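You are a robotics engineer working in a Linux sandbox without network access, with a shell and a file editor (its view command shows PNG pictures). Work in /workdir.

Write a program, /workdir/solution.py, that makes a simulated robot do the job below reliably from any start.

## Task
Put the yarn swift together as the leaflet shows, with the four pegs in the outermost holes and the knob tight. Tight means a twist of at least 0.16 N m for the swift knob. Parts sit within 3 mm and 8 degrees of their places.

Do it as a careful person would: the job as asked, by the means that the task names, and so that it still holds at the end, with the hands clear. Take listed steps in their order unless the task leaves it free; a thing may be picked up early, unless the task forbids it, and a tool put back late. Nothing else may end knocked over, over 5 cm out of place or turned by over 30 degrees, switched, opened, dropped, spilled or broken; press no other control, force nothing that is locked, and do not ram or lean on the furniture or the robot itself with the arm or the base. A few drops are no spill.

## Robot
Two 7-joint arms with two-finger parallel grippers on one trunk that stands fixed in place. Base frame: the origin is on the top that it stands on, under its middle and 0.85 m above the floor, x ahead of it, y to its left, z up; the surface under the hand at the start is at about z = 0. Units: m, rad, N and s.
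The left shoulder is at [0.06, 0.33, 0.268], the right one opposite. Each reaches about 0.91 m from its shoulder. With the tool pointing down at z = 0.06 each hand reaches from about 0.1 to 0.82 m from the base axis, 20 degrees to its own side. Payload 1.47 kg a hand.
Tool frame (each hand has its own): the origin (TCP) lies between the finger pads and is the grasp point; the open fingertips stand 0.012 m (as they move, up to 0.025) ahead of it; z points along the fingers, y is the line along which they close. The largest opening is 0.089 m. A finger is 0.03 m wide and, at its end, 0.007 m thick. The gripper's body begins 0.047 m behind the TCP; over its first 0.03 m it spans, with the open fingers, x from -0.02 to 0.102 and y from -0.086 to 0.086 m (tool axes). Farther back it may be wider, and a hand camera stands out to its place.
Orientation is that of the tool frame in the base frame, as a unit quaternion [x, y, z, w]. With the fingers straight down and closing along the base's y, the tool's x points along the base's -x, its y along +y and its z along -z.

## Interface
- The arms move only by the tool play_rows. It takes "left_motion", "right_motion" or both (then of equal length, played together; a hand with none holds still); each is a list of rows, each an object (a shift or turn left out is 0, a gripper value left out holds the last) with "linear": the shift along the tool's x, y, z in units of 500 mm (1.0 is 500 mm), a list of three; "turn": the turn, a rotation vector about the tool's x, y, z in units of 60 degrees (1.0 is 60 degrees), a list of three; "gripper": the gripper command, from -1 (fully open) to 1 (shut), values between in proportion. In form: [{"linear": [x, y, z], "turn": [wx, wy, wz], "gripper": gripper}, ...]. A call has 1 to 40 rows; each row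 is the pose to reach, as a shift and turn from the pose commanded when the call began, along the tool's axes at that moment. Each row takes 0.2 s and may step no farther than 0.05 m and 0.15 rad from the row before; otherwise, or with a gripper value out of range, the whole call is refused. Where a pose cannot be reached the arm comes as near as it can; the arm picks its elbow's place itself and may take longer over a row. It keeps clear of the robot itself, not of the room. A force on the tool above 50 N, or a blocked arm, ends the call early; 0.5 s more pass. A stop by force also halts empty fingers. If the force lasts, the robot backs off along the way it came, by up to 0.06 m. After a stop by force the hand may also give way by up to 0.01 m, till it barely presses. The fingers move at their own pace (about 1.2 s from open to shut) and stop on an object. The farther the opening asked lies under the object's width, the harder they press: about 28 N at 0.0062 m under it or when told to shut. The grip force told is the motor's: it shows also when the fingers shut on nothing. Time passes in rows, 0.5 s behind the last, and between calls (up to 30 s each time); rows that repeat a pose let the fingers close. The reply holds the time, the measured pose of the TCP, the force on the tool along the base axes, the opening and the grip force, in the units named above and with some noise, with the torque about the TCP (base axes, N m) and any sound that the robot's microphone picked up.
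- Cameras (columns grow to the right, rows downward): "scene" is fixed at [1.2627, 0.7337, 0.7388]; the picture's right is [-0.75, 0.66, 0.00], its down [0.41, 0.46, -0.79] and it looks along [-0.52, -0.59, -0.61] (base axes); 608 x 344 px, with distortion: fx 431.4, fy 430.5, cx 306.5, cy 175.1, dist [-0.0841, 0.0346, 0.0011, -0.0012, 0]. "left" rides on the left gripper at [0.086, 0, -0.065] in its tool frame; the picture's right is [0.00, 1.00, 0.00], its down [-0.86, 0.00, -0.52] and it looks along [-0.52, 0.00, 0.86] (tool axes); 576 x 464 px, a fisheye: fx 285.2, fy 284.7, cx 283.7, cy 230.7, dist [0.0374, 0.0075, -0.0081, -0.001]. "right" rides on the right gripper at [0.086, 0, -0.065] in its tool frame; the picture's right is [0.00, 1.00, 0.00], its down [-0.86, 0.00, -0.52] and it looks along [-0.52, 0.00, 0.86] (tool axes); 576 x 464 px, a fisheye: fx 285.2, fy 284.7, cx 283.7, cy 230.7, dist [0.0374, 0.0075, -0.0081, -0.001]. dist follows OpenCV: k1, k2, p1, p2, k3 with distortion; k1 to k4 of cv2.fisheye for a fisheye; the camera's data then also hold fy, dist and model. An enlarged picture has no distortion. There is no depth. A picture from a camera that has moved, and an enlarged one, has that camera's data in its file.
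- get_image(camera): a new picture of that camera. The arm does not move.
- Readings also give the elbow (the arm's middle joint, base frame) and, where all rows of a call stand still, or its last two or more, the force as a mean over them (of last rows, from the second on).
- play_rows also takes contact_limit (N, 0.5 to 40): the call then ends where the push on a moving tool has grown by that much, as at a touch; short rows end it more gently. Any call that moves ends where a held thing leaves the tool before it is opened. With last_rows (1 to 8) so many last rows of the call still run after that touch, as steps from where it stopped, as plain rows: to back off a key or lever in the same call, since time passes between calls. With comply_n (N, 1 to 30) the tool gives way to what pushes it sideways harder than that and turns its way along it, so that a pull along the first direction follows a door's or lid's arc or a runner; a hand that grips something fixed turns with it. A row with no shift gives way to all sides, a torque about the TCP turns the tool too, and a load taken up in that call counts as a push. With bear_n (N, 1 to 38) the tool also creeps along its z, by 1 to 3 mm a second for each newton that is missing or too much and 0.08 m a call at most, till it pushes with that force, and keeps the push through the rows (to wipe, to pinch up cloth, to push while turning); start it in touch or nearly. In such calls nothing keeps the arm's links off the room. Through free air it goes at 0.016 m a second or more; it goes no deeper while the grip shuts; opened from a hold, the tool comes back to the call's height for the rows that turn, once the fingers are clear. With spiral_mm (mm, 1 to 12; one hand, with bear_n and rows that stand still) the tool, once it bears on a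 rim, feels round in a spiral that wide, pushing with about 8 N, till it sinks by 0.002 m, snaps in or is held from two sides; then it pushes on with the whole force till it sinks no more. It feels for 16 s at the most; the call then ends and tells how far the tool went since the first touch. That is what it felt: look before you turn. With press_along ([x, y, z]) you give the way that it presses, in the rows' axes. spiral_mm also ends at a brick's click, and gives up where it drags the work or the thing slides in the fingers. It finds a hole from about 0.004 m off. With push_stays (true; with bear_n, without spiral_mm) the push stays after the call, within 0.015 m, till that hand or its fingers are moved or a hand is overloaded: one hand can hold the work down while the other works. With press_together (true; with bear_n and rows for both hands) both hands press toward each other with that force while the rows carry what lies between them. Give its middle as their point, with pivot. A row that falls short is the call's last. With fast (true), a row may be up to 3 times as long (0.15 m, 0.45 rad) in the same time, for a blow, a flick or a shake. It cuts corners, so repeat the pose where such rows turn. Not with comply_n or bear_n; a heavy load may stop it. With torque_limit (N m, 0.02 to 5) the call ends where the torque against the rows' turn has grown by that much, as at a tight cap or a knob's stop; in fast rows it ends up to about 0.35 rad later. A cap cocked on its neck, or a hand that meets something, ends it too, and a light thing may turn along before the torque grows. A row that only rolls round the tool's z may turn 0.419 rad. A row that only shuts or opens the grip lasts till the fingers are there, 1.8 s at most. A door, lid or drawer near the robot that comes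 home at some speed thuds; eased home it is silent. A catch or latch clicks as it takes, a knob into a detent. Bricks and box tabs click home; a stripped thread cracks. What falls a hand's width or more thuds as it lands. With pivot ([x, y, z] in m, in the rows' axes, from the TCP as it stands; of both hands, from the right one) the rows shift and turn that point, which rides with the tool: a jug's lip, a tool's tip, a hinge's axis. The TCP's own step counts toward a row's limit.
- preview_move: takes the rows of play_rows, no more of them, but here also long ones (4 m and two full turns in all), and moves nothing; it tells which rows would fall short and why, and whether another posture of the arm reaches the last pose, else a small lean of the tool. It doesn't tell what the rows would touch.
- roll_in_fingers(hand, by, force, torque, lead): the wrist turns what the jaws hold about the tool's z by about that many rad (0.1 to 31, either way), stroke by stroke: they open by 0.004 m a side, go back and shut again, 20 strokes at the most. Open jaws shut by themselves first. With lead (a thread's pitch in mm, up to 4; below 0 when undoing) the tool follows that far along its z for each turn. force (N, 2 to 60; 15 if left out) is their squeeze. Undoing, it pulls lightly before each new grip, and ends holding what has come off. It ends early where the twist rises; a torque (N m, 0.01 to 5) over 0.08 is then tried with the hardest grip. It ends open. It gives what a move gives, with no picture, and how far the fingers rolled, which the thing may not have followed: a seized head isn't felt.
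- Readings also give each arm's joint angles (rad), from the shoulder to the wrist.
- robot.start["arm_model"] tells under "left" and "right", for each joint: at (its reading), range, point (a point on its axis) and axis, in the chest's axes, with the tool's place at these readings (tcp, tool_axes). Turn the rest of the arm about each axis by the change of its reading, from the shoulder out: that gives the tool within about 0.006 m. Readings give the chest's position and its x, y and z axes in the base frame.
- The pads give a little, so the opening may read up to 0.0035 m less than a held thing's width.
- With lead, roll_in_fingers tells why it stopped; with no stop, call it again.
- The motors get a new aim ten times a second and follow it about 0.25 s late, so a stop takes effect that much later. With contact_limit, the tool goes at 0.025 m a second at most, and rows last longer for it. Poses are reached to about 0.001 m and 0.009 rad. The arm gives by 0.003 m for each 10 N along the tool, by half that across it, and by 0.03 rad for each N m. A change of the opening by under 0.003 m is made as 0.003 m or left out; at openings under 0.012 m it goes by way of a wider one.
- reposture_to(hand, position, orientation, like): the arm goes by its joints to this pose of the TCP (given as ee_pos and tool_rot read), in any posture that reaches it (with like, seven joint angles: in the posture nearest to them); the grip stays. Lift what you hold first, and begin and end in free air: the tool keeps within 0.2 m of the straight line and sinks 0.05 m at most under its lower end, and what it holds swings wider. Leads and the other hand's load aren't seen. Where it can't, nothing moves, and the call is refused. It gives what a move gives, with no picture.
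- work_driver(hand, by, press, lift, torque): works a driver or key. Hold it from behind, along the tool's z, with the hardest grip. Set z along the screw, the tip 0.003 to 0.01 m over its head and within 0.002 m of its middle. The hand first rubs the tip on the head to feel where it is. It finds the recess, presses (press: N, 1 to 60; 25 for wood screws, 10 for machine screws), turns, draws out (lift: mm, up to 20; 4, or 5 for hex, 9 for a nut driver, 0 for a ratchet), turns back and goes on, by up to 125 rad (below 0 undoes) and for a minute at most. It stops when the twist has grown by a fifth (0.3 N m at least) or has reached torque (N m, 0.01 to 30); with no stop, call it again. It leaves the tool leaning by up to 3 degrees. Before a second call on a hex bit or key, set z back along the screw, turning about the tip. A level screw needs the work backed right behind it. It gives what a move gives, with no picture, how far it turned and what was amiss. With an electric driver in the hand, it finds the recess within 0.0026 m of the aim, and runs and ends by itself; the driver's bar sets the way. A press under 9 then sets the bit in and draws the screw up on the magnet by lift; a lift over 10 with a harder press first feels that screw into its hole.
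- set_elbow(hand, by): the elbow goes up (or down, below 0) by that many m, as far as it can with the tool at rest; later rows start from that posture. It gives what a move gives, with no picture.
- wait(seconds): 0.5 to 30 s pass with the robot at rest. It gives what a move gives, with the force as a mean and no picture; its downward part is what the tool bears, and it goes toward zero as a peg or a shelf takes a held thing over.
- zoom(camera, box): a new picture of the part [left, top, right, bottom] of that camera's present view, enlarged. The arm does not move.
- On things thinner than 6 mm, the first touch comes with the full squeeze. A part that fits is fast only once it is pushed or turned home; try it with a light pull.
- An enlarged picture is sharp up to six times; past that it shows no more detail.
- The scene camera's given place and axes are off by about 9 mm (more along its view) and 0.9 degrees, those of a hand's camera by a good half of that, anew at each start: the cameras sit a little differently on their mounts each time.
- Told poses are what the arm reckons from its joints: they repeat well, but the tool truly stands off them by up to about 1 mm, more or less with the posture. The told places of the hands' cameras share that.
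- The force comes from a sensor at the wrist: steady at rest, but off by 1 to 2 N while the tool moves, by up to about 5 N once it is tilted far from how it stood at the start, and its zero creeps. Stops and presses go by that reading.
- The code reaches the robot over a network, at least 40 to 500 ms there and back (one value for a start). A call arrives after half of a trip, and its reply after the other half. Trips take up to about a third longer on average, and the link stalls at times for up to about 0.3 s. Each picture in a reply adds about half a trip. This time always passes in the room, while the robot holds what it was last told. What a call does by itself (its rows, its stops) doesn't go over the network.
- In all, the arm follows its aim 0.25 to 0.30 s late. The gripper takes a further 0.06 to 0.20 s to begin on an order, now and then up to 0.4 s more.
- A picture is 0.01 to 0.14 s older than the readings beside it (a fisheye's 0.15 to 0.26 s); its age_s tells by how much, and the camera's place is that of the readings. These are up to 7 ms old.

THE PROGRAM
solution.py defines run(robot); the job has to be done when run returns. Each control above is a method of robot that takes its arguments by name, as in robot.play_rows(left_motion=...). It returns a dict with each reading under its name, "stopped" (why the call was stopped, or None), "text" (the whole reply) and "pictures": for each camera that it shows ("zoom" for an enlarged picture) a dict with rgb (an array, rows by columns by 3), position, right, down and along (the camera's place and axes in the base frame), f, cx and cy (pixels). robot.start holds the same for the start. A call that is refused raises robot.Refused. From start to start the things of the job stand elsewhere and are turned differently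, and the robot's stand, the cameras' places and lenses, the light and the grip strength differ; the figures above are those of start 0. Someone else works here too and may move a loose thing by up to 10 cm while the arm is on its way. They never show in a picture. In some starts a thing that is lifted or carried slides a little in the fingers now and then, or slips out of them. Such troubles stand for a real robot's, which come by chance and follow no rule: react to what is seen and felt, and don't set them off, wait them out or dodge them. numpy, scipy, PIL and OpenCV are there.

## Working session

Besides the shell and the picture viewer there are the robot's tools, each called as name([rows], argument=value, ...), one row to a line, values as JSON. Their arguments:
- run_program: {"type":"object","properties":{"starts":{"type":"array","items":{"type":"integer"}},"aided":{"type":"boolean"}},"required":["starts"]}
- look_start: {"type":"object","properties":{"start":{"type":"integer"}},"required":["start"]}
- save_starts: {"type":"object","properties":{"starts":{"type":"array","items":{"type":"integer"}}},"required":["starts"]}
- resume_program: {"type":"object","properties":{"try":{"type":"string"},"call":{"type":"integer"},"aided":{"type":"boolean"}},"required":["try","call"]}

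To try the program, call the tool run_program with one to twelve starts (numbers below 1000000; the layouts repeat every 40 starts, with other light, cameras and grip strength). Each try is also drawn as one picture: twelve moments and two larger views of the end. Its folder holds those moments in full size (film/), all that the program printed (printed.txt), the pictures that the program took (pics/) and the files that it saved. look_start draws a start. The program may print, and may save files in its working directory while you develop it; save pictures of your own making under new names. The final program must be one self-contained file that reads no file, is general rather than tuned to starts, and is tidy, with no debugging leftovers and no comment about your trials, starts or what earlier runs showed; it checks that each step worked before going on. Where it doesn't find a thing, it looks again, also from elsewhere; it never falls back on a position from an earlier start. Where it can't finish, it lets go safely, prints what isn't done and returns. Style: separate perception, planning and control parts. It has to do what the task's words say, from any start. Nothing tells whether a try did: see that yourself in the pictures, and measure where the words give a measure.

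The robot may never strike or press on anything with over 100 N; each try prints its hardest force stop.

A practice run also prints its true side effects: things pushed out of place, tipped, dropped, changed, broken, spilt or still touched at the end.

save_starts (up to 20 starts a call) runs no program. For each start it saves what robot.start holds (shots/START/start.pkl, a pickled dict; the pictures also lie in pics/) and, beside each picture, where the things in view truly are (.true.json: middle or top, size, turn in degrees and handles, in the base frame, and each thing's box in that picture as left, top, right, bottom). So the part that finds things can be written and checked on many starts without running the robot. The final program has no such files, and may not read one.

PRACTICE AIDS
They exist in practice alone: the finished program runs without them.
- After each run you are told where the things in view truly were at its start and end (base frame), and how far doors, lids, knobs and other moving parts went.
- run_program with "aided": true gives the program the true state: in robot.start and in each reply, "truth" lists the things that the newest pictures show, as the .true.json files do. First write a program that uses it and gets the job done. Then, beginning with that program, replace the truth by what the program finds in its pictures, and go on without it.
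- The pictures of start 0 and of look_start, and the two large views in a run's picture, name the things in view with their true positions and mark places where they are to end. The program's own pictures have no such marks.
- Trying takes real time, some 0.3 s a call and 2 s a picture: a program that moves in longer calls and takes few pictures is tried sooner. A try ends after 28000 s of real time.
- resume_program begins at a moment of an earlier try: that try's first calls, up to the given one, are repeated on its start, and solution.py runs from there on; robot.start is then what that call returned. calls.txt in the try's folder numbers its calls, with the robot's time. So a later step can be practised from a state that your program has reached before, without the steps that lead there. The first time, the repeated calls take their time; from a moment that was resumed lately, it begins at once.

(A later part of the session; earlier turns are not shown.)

```bash
cd /workdir; cat > dump.py <<'E'
import json,pickle,sys
for s in range(40):
    d={}
    for c in ['scene','left','right']:
        t=json.load(open(f'shots/{s}/pics/000_{c}.true.json'))
        for x in t['things']:
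            d[(x['name'],tuple(x['centre']))]=x
    st=pickle.load(open(f'shots/{s}/start.pkl','rb'))
    o=[]
    for (n,c),x in sorted(d.items()):
        if 'knob' in n or 'washer' in n: o.append(f"{n.split()[1][0]}{c} t{x['tilt']}")
    arms=[(c[:2],x['yaw'],x['tilt']) for (n,c),x in sorted(d.items()) if 'swift arm' in n]
    print(s,arms[0],' '.join(o))
E
python3 dump.py
python3 - <<'E'
from PIL import Image
im=Image.new('RGB',(608*3,344*3))
for i,s in enumerate([0,1,3,4,6,13,8,16,12]):
    im.paste(Image.open(f'/workdir/shots/{s}/pics/000_scene.png'),(608*(i%3),344*(i//3)))
im.save('/workdir/m1.png')
E
```

```text
0 ((0.55, 0.34), -180.0, 180) w(0.535, 0.128, 0.014) t0 w(0.758, 0.182, 0.014) t0 k(0.407, 0.237, 0.021) t0
1 ((0.55, 0.34), -180.0, 180) w(0.42, 0.134, 0.014) t0 w(0.745, 0.157, 0.014) t0 k(0.36, 0.134, 0.021) t0
2 ((0.55, 0.34), -180.0, 180) w(0.395, 0.114, 0.013) t32 w(0.745, 0.157, 0.014) t0 k(0.542, 0.227, 0.021) t0
3 ((0.19, -0.235), -45.0, 0) w(0.267, -0.147, 0.014) t0 w(0.581, -0.388, 0.013) t29 k(0.47, -0.286, 0.021) t0
4 ((0.19, -0.235), -45.0, 0) w(0.177, -0.423, 0.005) t0 w(0.281, -0.15, 0.014) t0 k(0.381, -0.329, 0.021) t0
5 ((0.55, 0.34), -180.0, 180) w(0.604, 0.427, 0.005) t0 w(0.745, 0.157, 0.014) t0 k(0.43, 0.145, 0.021) t0
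6 ((0.19, -0.235), -45.0, 0) w(0.281, -0.15, 0.014) t0 w(0.461, -0.286, 0.014) t0 k(0.419, -0.462, 0.021) t0
7 ((0.55, 0.34), -180.0, 180) w(0.567, 0.43, 0.005) t0 w(0.745, 0.157, 0.014) t0 k(0.485, 0.25, 0.021) t0
8 ((0.55, 0.34), 180.0, 180) w(0.512, 0.13, 0.014) t0 w(0.741, 0.213, 0.014) t0 k(0.417, 0.107, 0.016) t38
9 ((0.55, 0.34), -180.0, 180) w(0.477, 0.428, 0.005) t0 w(0.751, 0.229, 0.014) t0 k(0.336, 0.178, 0.021) t0
10 ((0.55, 0.34), -180.0, 180) w(0.52, 0.124, 0.014) t0 w(0.745, 0.157, 0.014) t0 k(0.33, 0.197, 0.021) t0
11 ((0.55, 0.34), -180.0, 180) w(0.543, 0.415, 0.005) t0 w(0.748, 0.223, 0.014) t0 k(0.497, 0.237, 0.021) t0
12 ((0.19, -0.235), -45.0, 0) w(0.214, -0.187, 0.014) t0 w(0.486, -0.481, 0.014) t0 k(0.29, -0.535, 0.012) t0
13 ((0.19, -0.235), -45.0, 0) w(0.271, -0.512, 0.005) t0 w(0.281, -0.15, 0.014) t0 k(0.201, -0.468, 0.012) t0
14 ((0.55, 0.34), -180.0, 180) w(0.59, 0.437, 0.005) t0 w(0.756, 0.18, 0.014) t0 k(0.333, 0.22, 0.021) t0
15 ((0.55, 0.34), -180.0, 180) w(0.543, 0.12, 0.014) t0 w(0.746, 0.214, 0.014) t0 k(0.623, 0.426, 0.012) t0
16 ((0.55, 0.34), -180.0, 180) w(0.405, 0.112, 0.012) t26 w(0.748, 0.227, 0.014) t0 k(0.492, 0.291, 0.021) t0
17 ((0.55, 0.34), -180.0, 180) w(0.622, 0.418, 0.005) t0 w(0.745, 0.157, 0.014) t0 k(0.361, 0.142, 0.021) t0
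18 ((0.55, 0.34), -180.0, 180) w(0.383, 0.124, 0.014) t0 w(0.748, 0.201, 0.014) t0 k(0.426, 0.246, 0.021) t0
19 ((0.55, 0.34), -180.0, 180) w(0.379, 0.218, 0.014) t0 w(0.759, 0.229, 0.014) t0 k(0.442, 0.418, 0.012) t0
20 ((0.55, 0.34), -180.0, 180) w(0.379, 0.168, 0.014) t0 w(0.745, 0.157, 0.014) t0 k(0.552, 0.217, 0.021) t0
21 ((0.55, 0.34), -180.0, 180) w(0.51, 0.128, 0.014) t0 w(0.745, 0.157, 0.014) t0 k(0.619, 0.414, 0.012) t0
22 ((0.55, 0.34), -180.0, 180) w(0.398, 0.126, 0.014) t0 w(0.754, 0.185, 0.014) t0 k(0.511, 0.44, 0.012) t0
23 ((0.55, 0.34), -180.0, 180) w(0.373, 0.268, 0.014) t0 w(0.745, 0.157, 0.014) t0 k(0.556, 0.439, 0.012) t0
24 ((0.19, -0.235), -45.0, 0) w(0.255, -0.167, 0.014) t0 w(0.482, -0.315, 0.014) t0 k(0.264, -0.515, 0.012) t0
25 ((0.55, 0.34), 180.0, 180) w(0.557, 0.217, 0.014) t0 w(0.744, 0.19, 0.014) t0 k(0.359, 0.108, 0.016) t43
26 ((0.55, 0.34), -180.0, 180) w(0.37, 0.24, 0.014) t0 w(0.746, 0.201, 0.014) t0 k(0.37, 0.134, 0.021) t0
27 ((0.19, -0.235), -45.0, 0) w(0.281, -0.15, 0.014) t0 w(0.525, -0.45, 0.014) t0 k(0.453, -0.488, 0.021) t0
28 ((0.55, 0.34), -180.0, 180) w(0.38, 0.185, 0.014) t0 w(0.745, 0.157, 0.014) t0 k(0.447, 0.238, 0.021) t0
29 ((0.55, 0.34), -180.0, 180) w(0.628, 0.43, 0.005) t0 w(0.745, 0.189, 0.014) t0 k(0.434, 0.137, 0.021) t0
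30 ((0.19, -0.235), -45.0, 0) w(0.255, -0.166, 0.014) t0 w(0.477, -0.457, 0.014) t0 k(0.518, -0.338, 0.021) t0
31 ((0.55, 0.34), -180.0, 180) w(0.411, 0.113, 0.013) t29 w(0.745, 0.157, 0.014) t0 k(0.503, 0.267, 0.021) t0
32 ((0.55, 0.34), -180.0, 180) w(0.384, 0.243, 0.014) t0 w(0.745, 0.157, 0.014) t0 k(0.348, 0.124, 0.021) t0
33 ((0.55, 0.34), -180.0, 180) w(0.363, 0.271, 0.014) t0 w(0.745, 0.157, 0.014) t0 k(0.423, 0.236, 0.021) t0
34 ((0.55, 0.34), -180.0, 180) w(0.49, 0.135, 0.014) t0 w(0.751, 0.19, 0.014) t0 k(0.421, 0.243, 0.021) t0
35 ((0.55, 0.34), -180.0, 180) w(0.391, 0.13, 0.014) t0 w(0.753, 0.234, 0.014) t0 k(0.546, 0.223, 0.021) t0
36 ((0.55, 0.34), -180.0, 180) w(0.587, 0.404, 0.005) t0 w(0.74, 0.212, 0.014) t0 k(0.5, 0.261, 0.021) t0
37 ((0.55, 0.34), -180.0, 180) w(0.508, 0.248, 0.014) t0 w(0.75, 0.197, 0.014) t0 k(0.591, 0.396, 0.012) t0
38 ((0.19, -0.235), -45.0, 0) w(0.238, -0.193, 0.014) t0 w(0.529, -0.426, 0.014) t0 k(0.47, -0.309, 0.021) t0
39 ((0.55, 0.34), -180.0, 180) w(0.364, 0.144, 0.014) t0 w(0.76, 0.205, 0.014) t0 k(0.494, 0.261, 0.021) t0
```

View /workdir/m1.png

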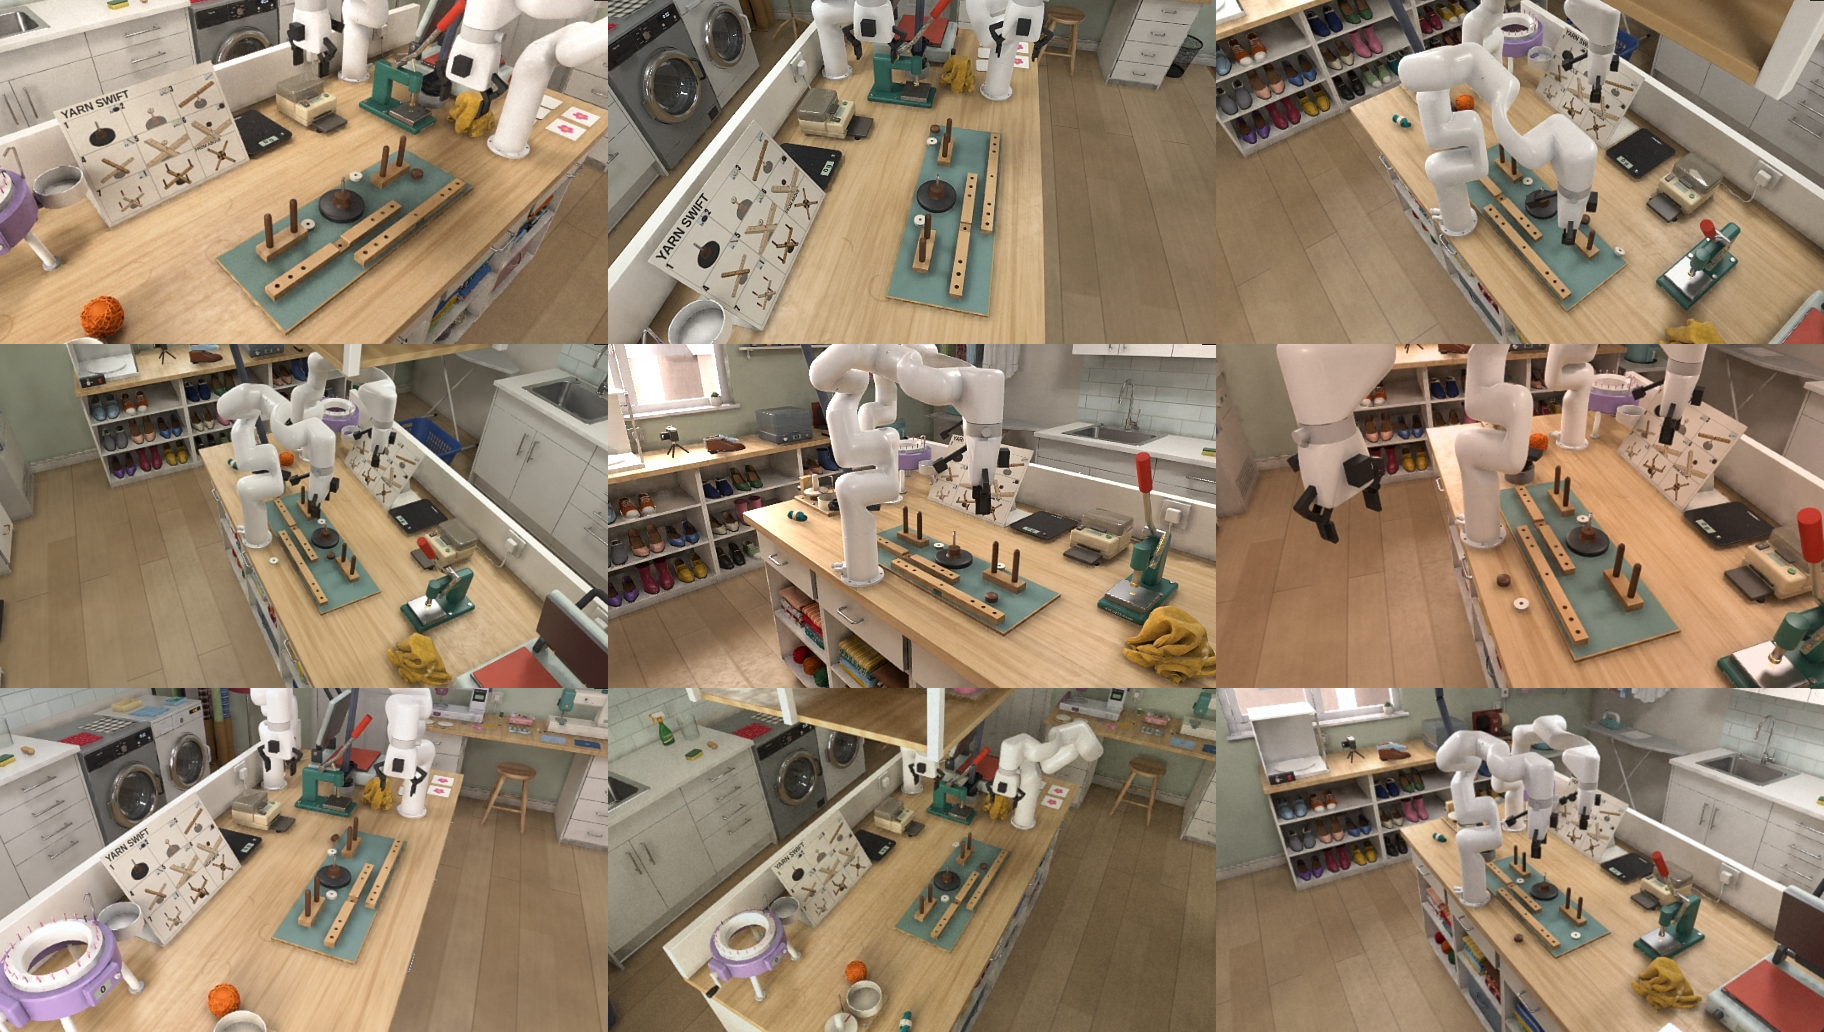

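```bash
cd /workdir; cat > solution.py <<'E'
def run(robot):
    r=robot.zoom(camera='scene',box=[50,55,260,230]); print(r['text'], {k:(v if k!='rgb' else v.shape) for k,v in r['pictures']['zoom'].items()})
    for b in ([55,85,155,165],[130,60,230,140],[70,130,170,230],[150,100,250,200],[300,165,380,230],[250,190,370,305],[360,125,470,215]):
        robot.zoom(camera='scene',box=b)
    for b in ([150,240,260,350],[120,110,240,260],[230,230,320,400],[250,80,340,200]):
        r=robot.zoom(camera='left',box=b)
    print(r['text'], {k:(v if k!='rgb' else v.shape) for k,v in r['pictures']['zoom'].items()})
    print([a for a in dir(robot) if not a.startswith('_')])
E
```

```text
(no output)
```

run_program(starts=[0], aided=true)

```text
start 0: the program ran to its end; ended at 3 s after 12 calls; force stops 0; side effects: none; picture: runs/003_start0/film.png
truly, at the start (base frame, m): swift arm middle [0.75, 0.282, 0.019], turned 180.0 degrees; swift arm middle [0.55, 0.34, 0.019], turned -180.0 degrees; nylon washer middle [0.758, 0.182, 0.014], turned 127.0 degrees; nylon washer middle [0.535, 0.128, 0.014], turned 162.0 degrees; swift peg middle [0.875, 0.187, 0.071], turned 180.0 degrees; swift peg middle [0.805, 0.187, 0.071], turned 180.0 degrees; swift peg middle [0.495, 0.187, 0.071], turned 180.0 degrees; swift peg middle [0.425, 0.187, 0.071], turned 180.0 degrees; swift knob middle [0.407, 0.237, 0.021], turned 35.0 degrees; label printer power switch middle [0.44, -0.19, 0.073], turned to -7.0 degrees (shut -7.0, open 7.0); parcel scale tare button middle [0.555, -0.164, 0.019], slid to -0.0 (shut 0.0, open 0.002); label printer print button middle [0.345, -0.19, 0.07], slid to -0.0 (shut 0.0, open 0.002); label printer lid middle [0.39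, -0.266, 0.095], turned to -0.0 degrees (shut 0.0, open 100.0); parcel scale middle [0.61, -0.25, 0.009], turned 180.0 degrees; label printer middle [0.39, -0.205, 0.034], turned -180.0 degrees; swift foot middle [0.65, 0.187, 0.058], turned -180.0 degrees
truly, at the end (base frame, m): swift arm middle [0.75, 0.282, 0.019], turned 180.0 degrees; swift arm middle [0.55, 0.34, 0.019], turned -180.0 degrees; nylon washer middle [0.758, 0.182, 0.014], turned 127.0 degrees; nylon washer middle [0.535, 0.128, 0.014], turned 162.0 degrees; swift peg middle [0.875, 0.187, 0.071], turned 180.0 degrees; swift peg middle [0.805, 0.187, 0.071], turned 180.0 degrees; swift peg middle [0.495, 0.187, 0.071], turned 180.0 degrees; swift peg middle [0.425, 0.187, 0.071], turned 180.0 degrees; swift knob middle [0.407, 0.237, 0.021], turned 35.0 degrees; label printer power switch middle [0.44, -0.19, 0.073], turned to -7.0 degrees (shut -7.0, open 7.0); parcel scale tare button middle [0.555, -0.164, 0.019], slid to -0.0 (shut 0.0, open 0.002); label printer print button middle [0.345, -0.19, 0.07], slid to -0.0 (shut 0.0, open 0.002); label printer lid middle [0.39, -0.266, 0.095], turned to -0.0 degrees (shut 0.0, open 100.0); parcel scale middle [0.61, -0.25, 0.009], turned 180.0 degrees; label printer middle [0.39, -0.205, 0.034], turned -180.0 degrees; swift foot middle [0.65, 0.187, 0.058], turned -180.0 degrees
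truly, parts that move: label printer power switch turns from -7 (shut) to 7 (open) degrees: -7 at the start, -7 to -7 on the way, -7 at the end; parcel scale tare button slides from 0 (shut) to 2 (open) mm: -0 at the start, -0 to -0 on the way, -0 at the end; label printer print button slides from 0 (shut) to 2 (open) mm: -0 at the start, -0 to -0 on the way, -0 at the end; label printer lid turns from 0 (shut) to 100 (open) degrees: -0 at the start, -0 to -0 on the way, -0 at the end
1.91 times; it has an f, cx and cy of its own {'position': array([1.2627, 0.7337, 0.7388]), 'right': array([-0.7507,  0.6606,  0.    ]), 'down': array([ 0.4052,  0.4605, -0.7898]), 'along': array([-0.5217, -0.5929, -0.6134]), 'f': 825.3, 'cx': 601.3, 'cy': 237.8, 'age_s': 0.038, 'rgb': (346, 608, 3)}
4.24 times; it has an f, cx and cy of its own {'position': array([0.3352, 0.327 , 0.3476]), 'right': array([-5.0e-04,  1.0e+00, -2.3e-03]), 'down': array([0.856 , 0.0016, 0.517 ]), 'along': array([ 0.517 , -0.0017, -0.856 ]), 'f': 1208.3, 'cx': 234.3, 'cy': 706.4, 'age_s': 0.207, 'rgb': (576, 576, 3)}
['Refused', 'start']
```

```bash
cd /workdir; ls runs/003_start0 runs/003_start0/*/; cat runs/003_start0/calls.txt; python3 - <<'E'
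from PIL import Image
import glob
fs=sorted(glob.glob('/workdir/runs/003_start0/pics/*zoom*.png'))
im=Image.new('RGB',(608*3,500*2))
for i,f in enumerate(fs[:5]):
    im.paste(Image.open(f),(608*(i%3),500*(i//3)))
im.save('/workdir/m1.png')
im=Image.new('RGB',(608*3,580*3))
for i,f in enumerate(fs[5:]):
    im.paste(Image.open(f),(608*(i%3),580*(i//3)))
im.save('/workdir/m2.png')
E
```

```text
runs/003_start0:
calls.txt
film
film.png
pics
printed.txt
solution.py

runs/003_start0/film/:
00_0s.png
01_0s.png
02_0s.png
03_0s.png
04_0s.png
05_0s.png
06_3s.png
07_3s.png
08_3s.png
09_3s.png
10_3s.png
11_3s.png

runs/003_start0/pics/:
000_left.json
000_left.png
000_right.json
000_right.png
000_scene.json
000_scene.png
001_zoom.json
001_zoom.png
002_zoom.json
002_zoom.png
003_zoom.json
003_zoom.png
004_zoom.json
004_zoom.png
005_zoom.json
005_zoom.png
006_zoom.json
006_zoom.png
007_zoom.json
007_zoom.png
008_zoom.json
008_zoom.png
009_zoom.json
009_zoom.png
010_zoom.json
010_zoom.png
011_zoom.json
011_zoom.png
012_zoom.json
012_zoom.png
1 0.1 s zoom
2 0.3 s zoom
3 0.6 s zoom
4 0.8 s zoom
5 1.0 s zoom
6 1.2 s zoom
7 1.4 s zoom
8 1.7 s zoom
9 1.9 s zoom
10 2.1 s zoom
11 2.3 s zoom
12 2.6 s zoom
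```

View /workdir/m1.png

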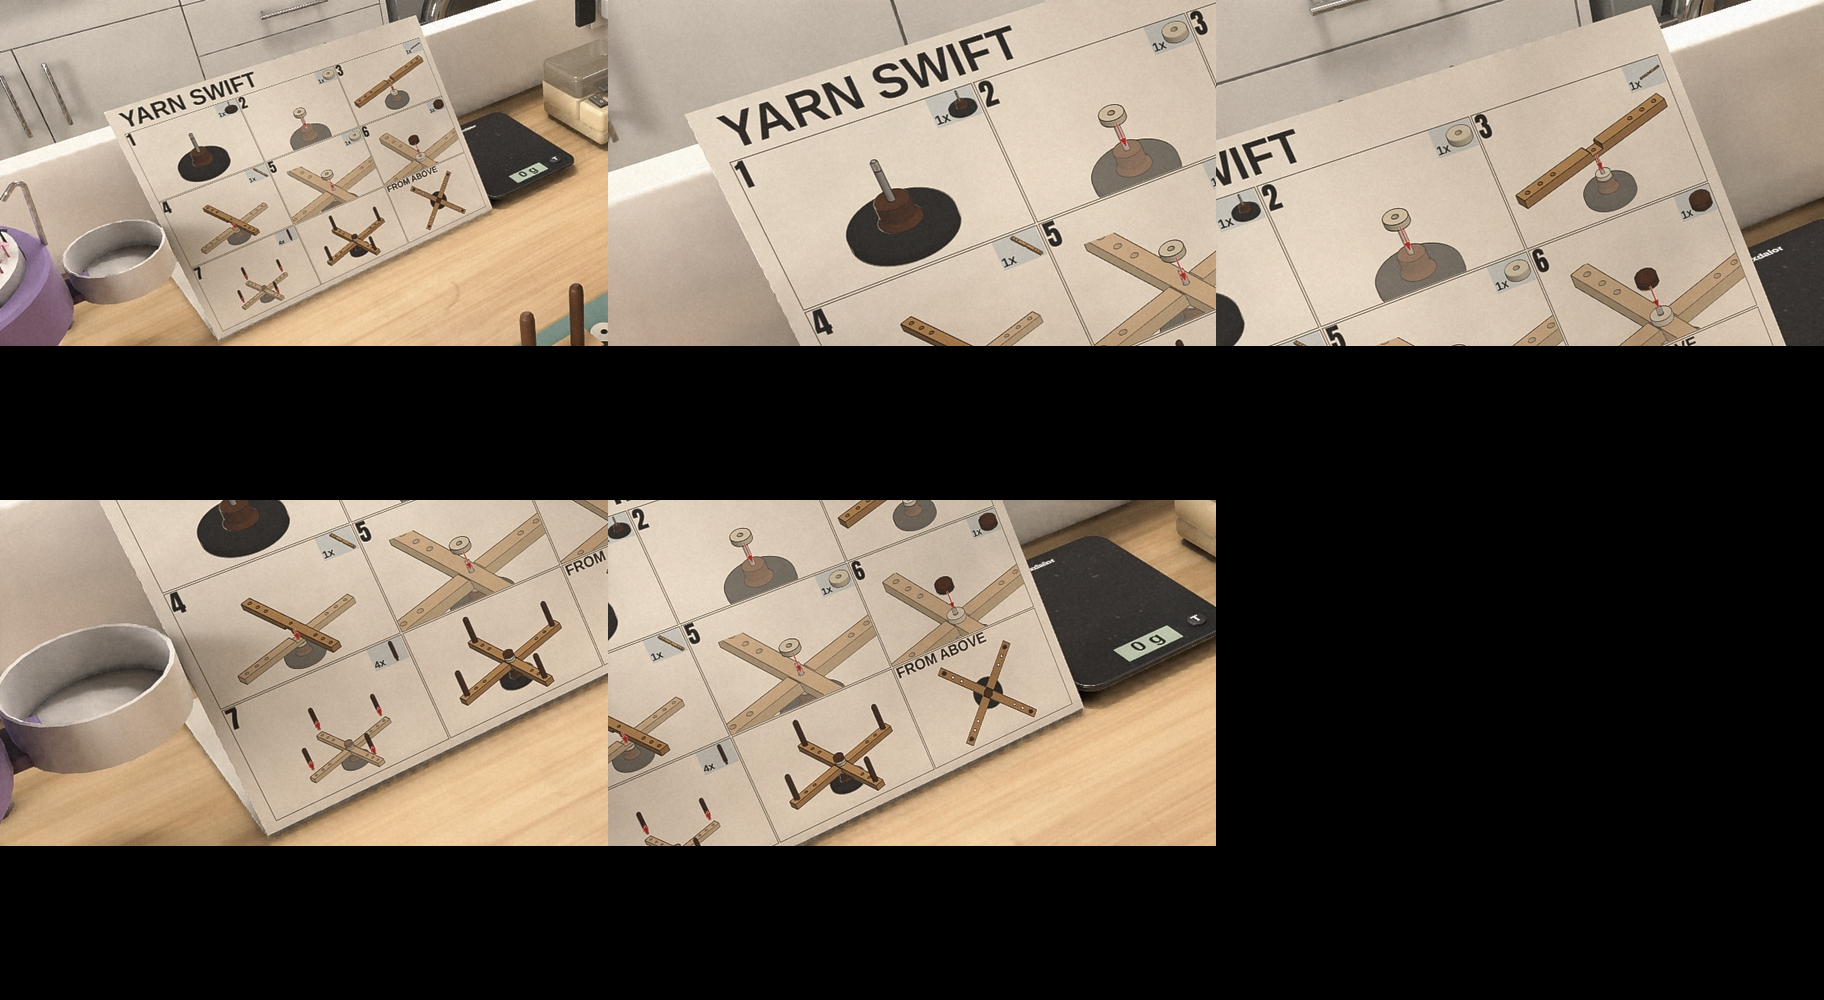

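View /workdir/m2.png

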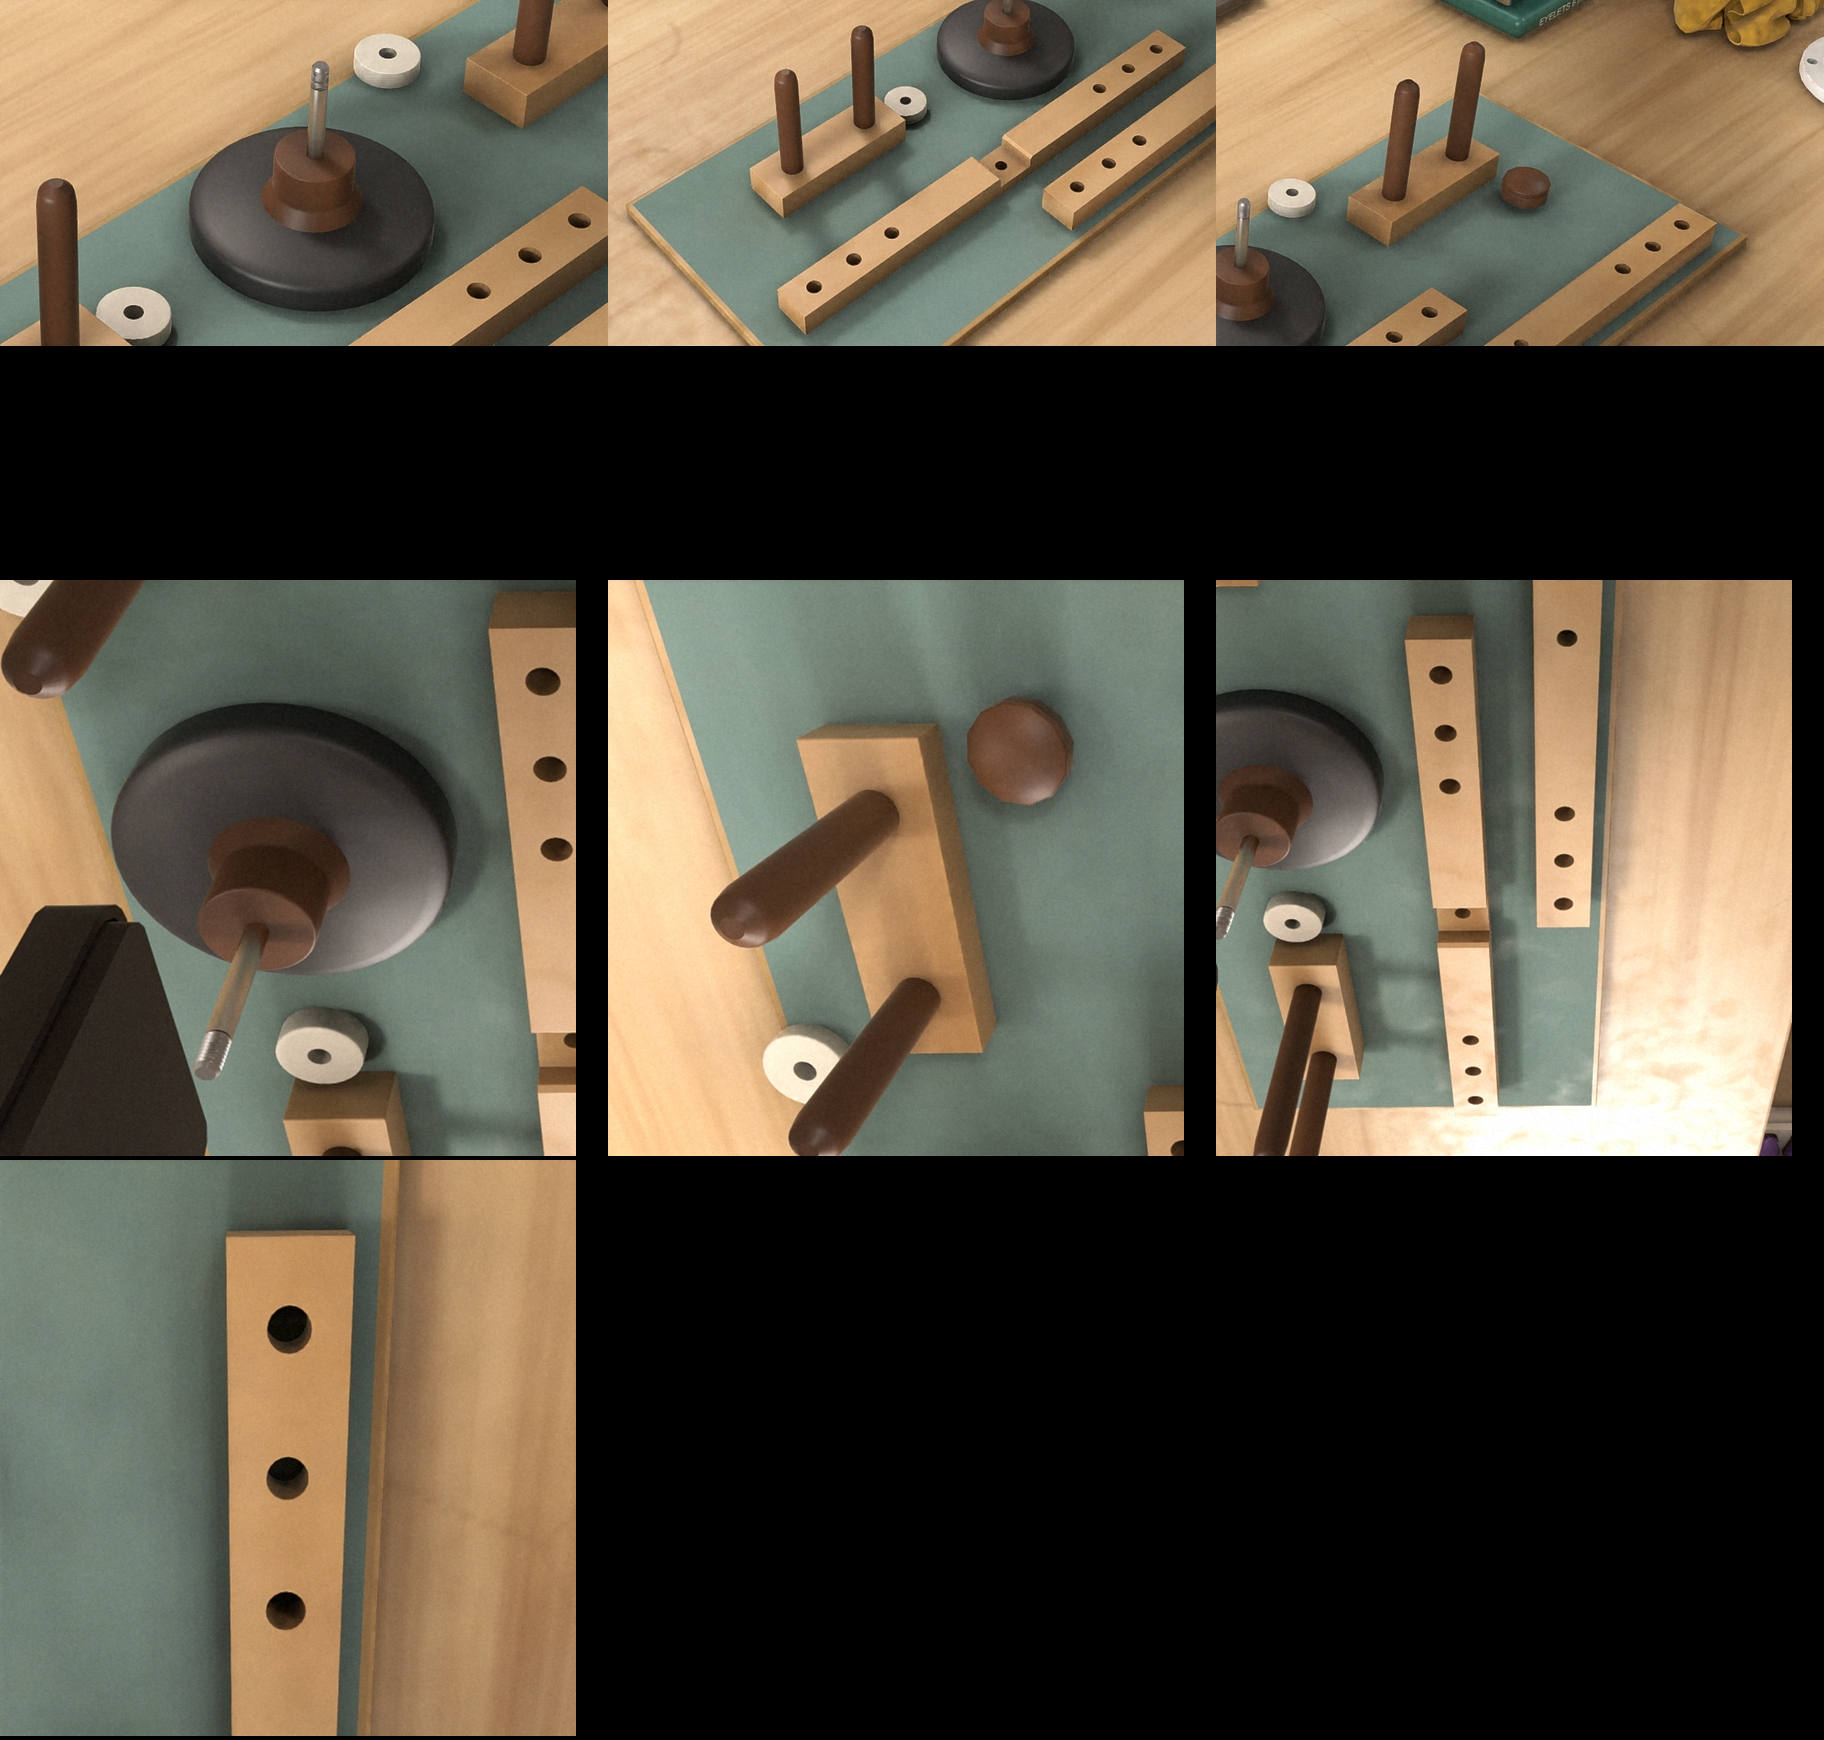

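```bash
mkdir -p /workdir/dev && cd /workdir && cat > dev/xlib.py <<'E'
import numpy as np
from scipy.spatial.transform import Rotation as Rot
np.set_printoptions(precision=4, suppress=True, linewidth=200)

def toolR(yaw, tilt=0.0):
    """yaw: heading (deg) of the direction -x_tool (the way the camera looks); tilt: fingers lean towards that heading."""
    R0 = np.diag([-1., 1., -1.])
    return Rot.from_euler('z', yaw, degrees=True).as_matrix() @ Rot.from_euler('y', -tilt, degrees=True).as_matrix() @ R0

class X:
    def __init__(s, robot):
        s.r = robot; s.last = robot.start; s.truth = robot.start.get('truth')
    def upd(s, rep):
        if 'left_ee_pos' in rep: s.last = rep
        if rep.get('truth'): s.truth = rep['truth']
        return rep
    def pose(s, h):
        return np.array(s.last[h+'_ee_pos']), Rot.from_quat(s.last[h+'_tool_rot']).as_matrix()
    def rows(s, h, way, step=0.04, turn=0.13, grip=None, hold=0):
        p0, R0 = s.pose(h); pa, Ra = p0, R0; rows = []
        for p, R in way:
            p = np.array(p, float); R = Ra if R is None else R
            w = Rot.from_matrix(Ra.T @ R).as_rotvec()
            n = max(1, int(np.ceil(max(np.linalg.norm(p-pa)/step, np.linalg.norm(w)/turn))))
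            for i in range(1, n+1):
                pi = pa + (p-pa)*i/n; Ri = Ra @ Rot.from_rotvec(w*i/n).as_matrix()
                row = {'linear': list(R0.T@(pi-p0)/0.5), 'turn': list(Rot.from_matrix(R0.T@Ri).as_rotvec()/np.radians(60))}
                if grip is not None: row['gripper'] = 1-2*grip/0.0889
                rows.append(row)
            pa, Ra = p, R
        return rows + [rows[-1]]*hold
    def move(s, h, p, R=None, step=0.04, turn=0.13, grip=None, hold=0, say='', **kw):
        rep = s.upd(s.r.play_rows(**{h+'_motion': s.rows(h, [(p, R)], step, turn, grip, hold)}, **kw))
        s.say(h, say or 'move', p); return rep
    def rel(s, h, d, **kw):
        return s.move(h, s.pose(h)[0]+np.array(d), **kw)
    def fine(s, h, p, R=None, **kw):
        s.move(h, p, R, **kw); return s.move(h, p, R)
    def grip(s, h, w):
        rep = s.upd(s.r.play_rows(**{h+'_motion': [{'gripper': float(np.clip(1-2*w/0.0889,-1,1))}]})); s.say(h, 'grip'); return rep
    def wait(s, h, t=0.5):
        rep = s.upd(s.r.wait(seconds=t)); s.say(h, 'wait'); return rep
    def say(s, h, tag, p=None):
        l = s.last
        print(f"{l['time']:.1f} {h} {tag} pos={l[h+'_ee_pos']}", '' if p is None else f"err={np.round((np.array(l[h+'_ee_pos'])-p)*1000,1)}", f"F={l[h+'_contact_force']} M={l[h+'_moment']} w={l[h+'_width']} g={l[h+'_grip_force']} stop={l['stopped']}", s.extra(l))
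    def extra(s, l):
        return ' | '.join(x for x in l['text'].split('\n') if not x.startswith(('left_', 'right_', 'time', 'chest')))
    def things(s, cam='scene', names=('swift','washer')):
        rep = s.upd(s.r.get_image(camera=cam))
        t = s.truth
        t = t['things'] if isinstance(t, dict) and 'things' in t else t
        return [x for x in t if any(n in x['name'] for n in names)]
    def show(s, cam='scene', names=('swift','washer')):
        for x in s.things(cam, names): print('    ', x['name'], x['centre'], x.get('yaw'), x.get('tilt'), x.get('foot_top_z'))
E
cat > dev/e1.py <<'E'
def run(robot):
    x = X(robot)
    print(type(robot.start['truth']), str(robot.start['truth'])[:300])
    r = x.move('left', [0.5,0.25,0.3], toolR(0))
    print(r['text']); print(r.keys(), r['pictures'].keys())
    r = robot.preview_move(left_motion=x.rows('left', [([0.875,0.187,0.2],toolR(0))],step=1)); print(r)
    r = robot.preview_move(left_motion=x.rows('left', [([0.875,0.187,0.2],toolR(0,45))],step=1,turn=2)); print(r)
    # look at the left gripper with the right camera
    x.move('right', [0.45,-0.1,0.3], toolR(90,55))
    x.move('left', [0.45,0.2,0.2], toolR(0))
    robot.get_image(camera='right'); robot.zoom(camera='right', box=[150,80,430,360])
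    x.grip('left', 0.034)
    robot.zoom(camera='right', box=[150,80,430,360])
    x.move('left', [0.45,0.2,0.2], toolR(90))
    robot.zoom(camera='right', box=[150,80,430,360])
    x.grip('left', 0.0889)
    robot.zoom(camera='right', box=[150,80,430,360])
    x.move('right', [0.45,-0.15,0.3], toolR(0))
    # foot
    x.move('left', [0.65,0.187,0.2], toolR(0), grip=0.06)
    r=robot.get_image(camera='left'); print(r['text'], r.keys())
    x.fine('left', [0.65,0.187,0.105], toolR(0))
    x.grip('left', 0.0)
    x.wait('left')
    x.rel('left', [0,0,0.006], step=0.002, hold=3)
    x.wait('left')
    x.show()
    x.rel('left', [0,0,0.01], step=0.002, hold=3, contact_limit=25)
    x.wait('left')
    x.show()
E
cat dev/xlib.py dev/e1.py > solution.py
```

```text
(no output)
```

run_program(starts=[0], aided=true)

```text
start 0: the program ran to its end; ended at 35 s after 26 calls; force stops 0; side effects: swift foot is still touched; picture: runs/004_start0/film.png
truly, at the start (base frame, m): swift arm middle [0.75, 0.282, 0.019], turned 180.0 degrees; swift arm middle [0.55, 0.34, 0.019], turned -180.0 degrees; nylon washer middle [0.758, 0.182, 0.014], turned 127.0 degrees; nylon washer middle [0.535, 0.128, 0.014], turned 162.0 degrees; swift peg middle [0.875, 0.187, 0.071], turned 180.0 degrees; swift peg middle [0.805, 0.187, 0.071], turned 180.0 degrees; swift peg middle [0.495, 0.187, 0.071], turned 180.0 degrees; swift peg middle [0.425, 0.187, 0.071], turned 180.0 degrees; swift knob middle [0.407, 0.237, 0.021], turned 35.0 degrees; label printer power switch middle [0.44, -0.19, 0.073], turned to -7.0 degrees (shut -7.0, open 7.0); parcel scale tare button middle [0.555, -0.164, 0.019], slid to -0.0 (shut 0.0, open 0.002); label printer print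 button middle [0.345, -0.19, 0.07], slid to -0.0 (shut 0.0, open 0.002); label printer lid middle [0.39, -0.266, 0.095], turned to -0.0 degrees (shut 0.0, open 100.0); parcel scale middle [0.61, -0.25, 0.009], turned 180.0 degrees; label printer middle [0.39, -0.205, 0.034], turned -180.0 degrees; swift foot middle [0.65, 0.187, 0.058], turned -180.0 degrees
truly, at the end (base frame, m): swift arm middle [0.75, 0.282, 0.019], turned 180.0 degrees; swift arm middle [0.55, 0.34, 0.019], turned 180.0 degrees; nylon washer middle [0.758, 0.182, 0.014], turned 127.0 degrees; nylon washer middle [0.535, 0.128, 0.014], turned 162.0 degrees; swift peg middle [0.875, 0.187, 0.071], turned 180.0 degrees; swift peg middle [0.805, 0.187, 0.071], turned 180.0 degrees; swift peg middle [0.495, 0.187, 0.071], turned 180.0 degrees; swift peg middle [0.425, 0.187, 0.071], turned 180.0 degrees; swift knob middle [0.407, 0.237, 0.021], turned 35.0 degrees; swift foot middle [0.649, 0.186, 0.073], turned 180.0 degrees; swift kit board middle [0.65, 0.242, 0.016], turned 180.0 degrees; label printer power switch middle [0.44, -0.19, 0.073], turned to -7.0 degrees (shut -7.0, open 7.0); label printer lid middle [0.39, -0.266, 0.095], turned to -0.0 degrees (shut 0.0, open 100.0); label printer print button middle [0.345, -0.19, 0.07], slid to -0.0 (shut 0.0, open 0.002); label printer middle [0.39, -0.205, 0.034], turned -180.0 degrees; parcel scale tare button middle [0.555, -0.164, 0.019], slid to -0.0 (shut 0.0, open 0.002)
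truly, parts that move: label printer power switch turns from -7 (shut) to 7 (open) degrees: -7 at the start, -7 to -7 on the way, -7 at the end; parcel scale tare button slides from 0 (shut) to 2 (open) mm: -0 at the start, -0 to -0 on the way, -0 at the end; label printer print button slides from 0 (shut) to 2 (open) mm: -0 at the start, -0 to -0 on the way, -0 at the end; label printer lid turns from 0 (shut) to 100 (open) degrees: -0 at the start, -0 to -0 on the way, -0 at the end; work table second drawer slides from 0 (shut) to 296 (open) mm: 0 at the start, 0 to 0 on the way, 0 at the end
 about the tool's z of: [0.0, -6.283] | hardest press of base, trunk or arm so far: 53 N | stops so far: 1
27.0 left wait pos=[0.6508, 0.1874, 0.1058]  F=[0.4, 1.3, 1.2] M=[0.02, 0.01, 0.01] w=0.008 g=27.7 stop=None hardest press of base, trunk or arm so far: 53 N | stops so far: 1
29.1 left move pos=[0.6501, 0.1872, 0.1063] err=[-0.7 -0.2 -5.5] F=[5.4, 0.8, -6.9] M=[0.03, -0.15, 0.01] w=0.008 g=28.2 stop=None left joints allow a turn about the tool's z of: [0.0, -6.283] | hardest press of base, trunk or arm so far: 53 N | stops so far: 1
30.2 left wait pos=[0.6501, 0.1872, 0.1063]  F=[5.1, 1.0, -7.0] M=[0.01, -0.15, 0.0] w=0.008 g=28.0 stop=None hardest press of base, trunk or arm so far: 53 N | stops so far: 1
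     swift arm [0.75, 0.282, 0.019] 180.0 0 [0.009, 0.029]
     swift arm [0.55, 0.34, 0.019] 180.0 180 [0.009, 0.029]
     nylon washer [0.758, 0.182, 0.014] 127.0 0 [0.009, 0.019]
     nylon washer [0.535, 0.128, 0.014] 162.0 0 [0.009, 0.019]
     swift peg [0.875, 0.187, 0.071] 180.0 0 [0.014, 0.127]
     swift peg [0.805, 0.187, 0.071] 180.0 0 [0.014, 0.127]
     swift peg [0.495, 0.187, 0.071] 180.0 0 [0.014, 0.127]
     swift peg [0.425, 0.187, 0.071] 180.0 0 [0.014, 0.127]
     swift knob [0.407, 0.237, 0.021] 35.0 0 [0.009, 0.032]
     swift foot [0.649, 0.187, 0.058] -180.0 0 [0.009, 0.108]
     swift kit board [0.65, 0.242, 0.016] 180.0 0 [0.0, 0.031]
33.6 left move pos=[0.6498, 0.1871, 0.1219] err=[-0.3 -0.1  5.6] F=[0.2, -0.1, -12.8] M=[0.02, 0.02, 0.0] w=0.008 g=27.8 stop=None left joints allow a turn about the tool's z of: [0.0, -6.283] | hardest press of base, trunk or arm so far: 53 N | stops so far: 1
34.7 left wait pos=[0.6497, 0.1872, 0.1217]  F=[0.1, -0.1, -12.8] M=[0.02, 0.0, 0.0] w=0.008 g=28.5 stop=None hardest press of base, trunk or arm so far: 53 N | stops so far: 1
     swift arm [0.75, 0.282, 0.019] 180.0 0 [0.009, 0.029]
     swift arm [0.55, 0.34, 0.019] 180.0 180 [0.009, 0.029]
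     nylon washer [0.758, 0.182, 0.014] 127.0 0 [0.009, 0.019]
     nylon washer [0.535, 0.128, 0.014] 162.0 0 [0.009, 0.019]
     swift peg [0.875, 0.187, 0.071] 180.0 0 [0.014, 0.127]
     swift peg [0.805, 0.187, 0.071] 180.0 0 [0.014, 0.127]
     swift peg [0.495, 0.187, 0.071] 180.0 0 [0.014, 0.127]
     swift peg [0.425, 0.187, 0.071] 180.0 0 [0.014, 0.127]
     swift knob [0.407, 0.237, 0.021] 35.0 0 [0.009, 0.032]
     swift foot [0.649, 0.186, 0.073] 180.0 0 [0.024, 0.123]
     swift kit board [0.65, 0.242, 0.016] 180.0 0 [0.0, 0.031]
```

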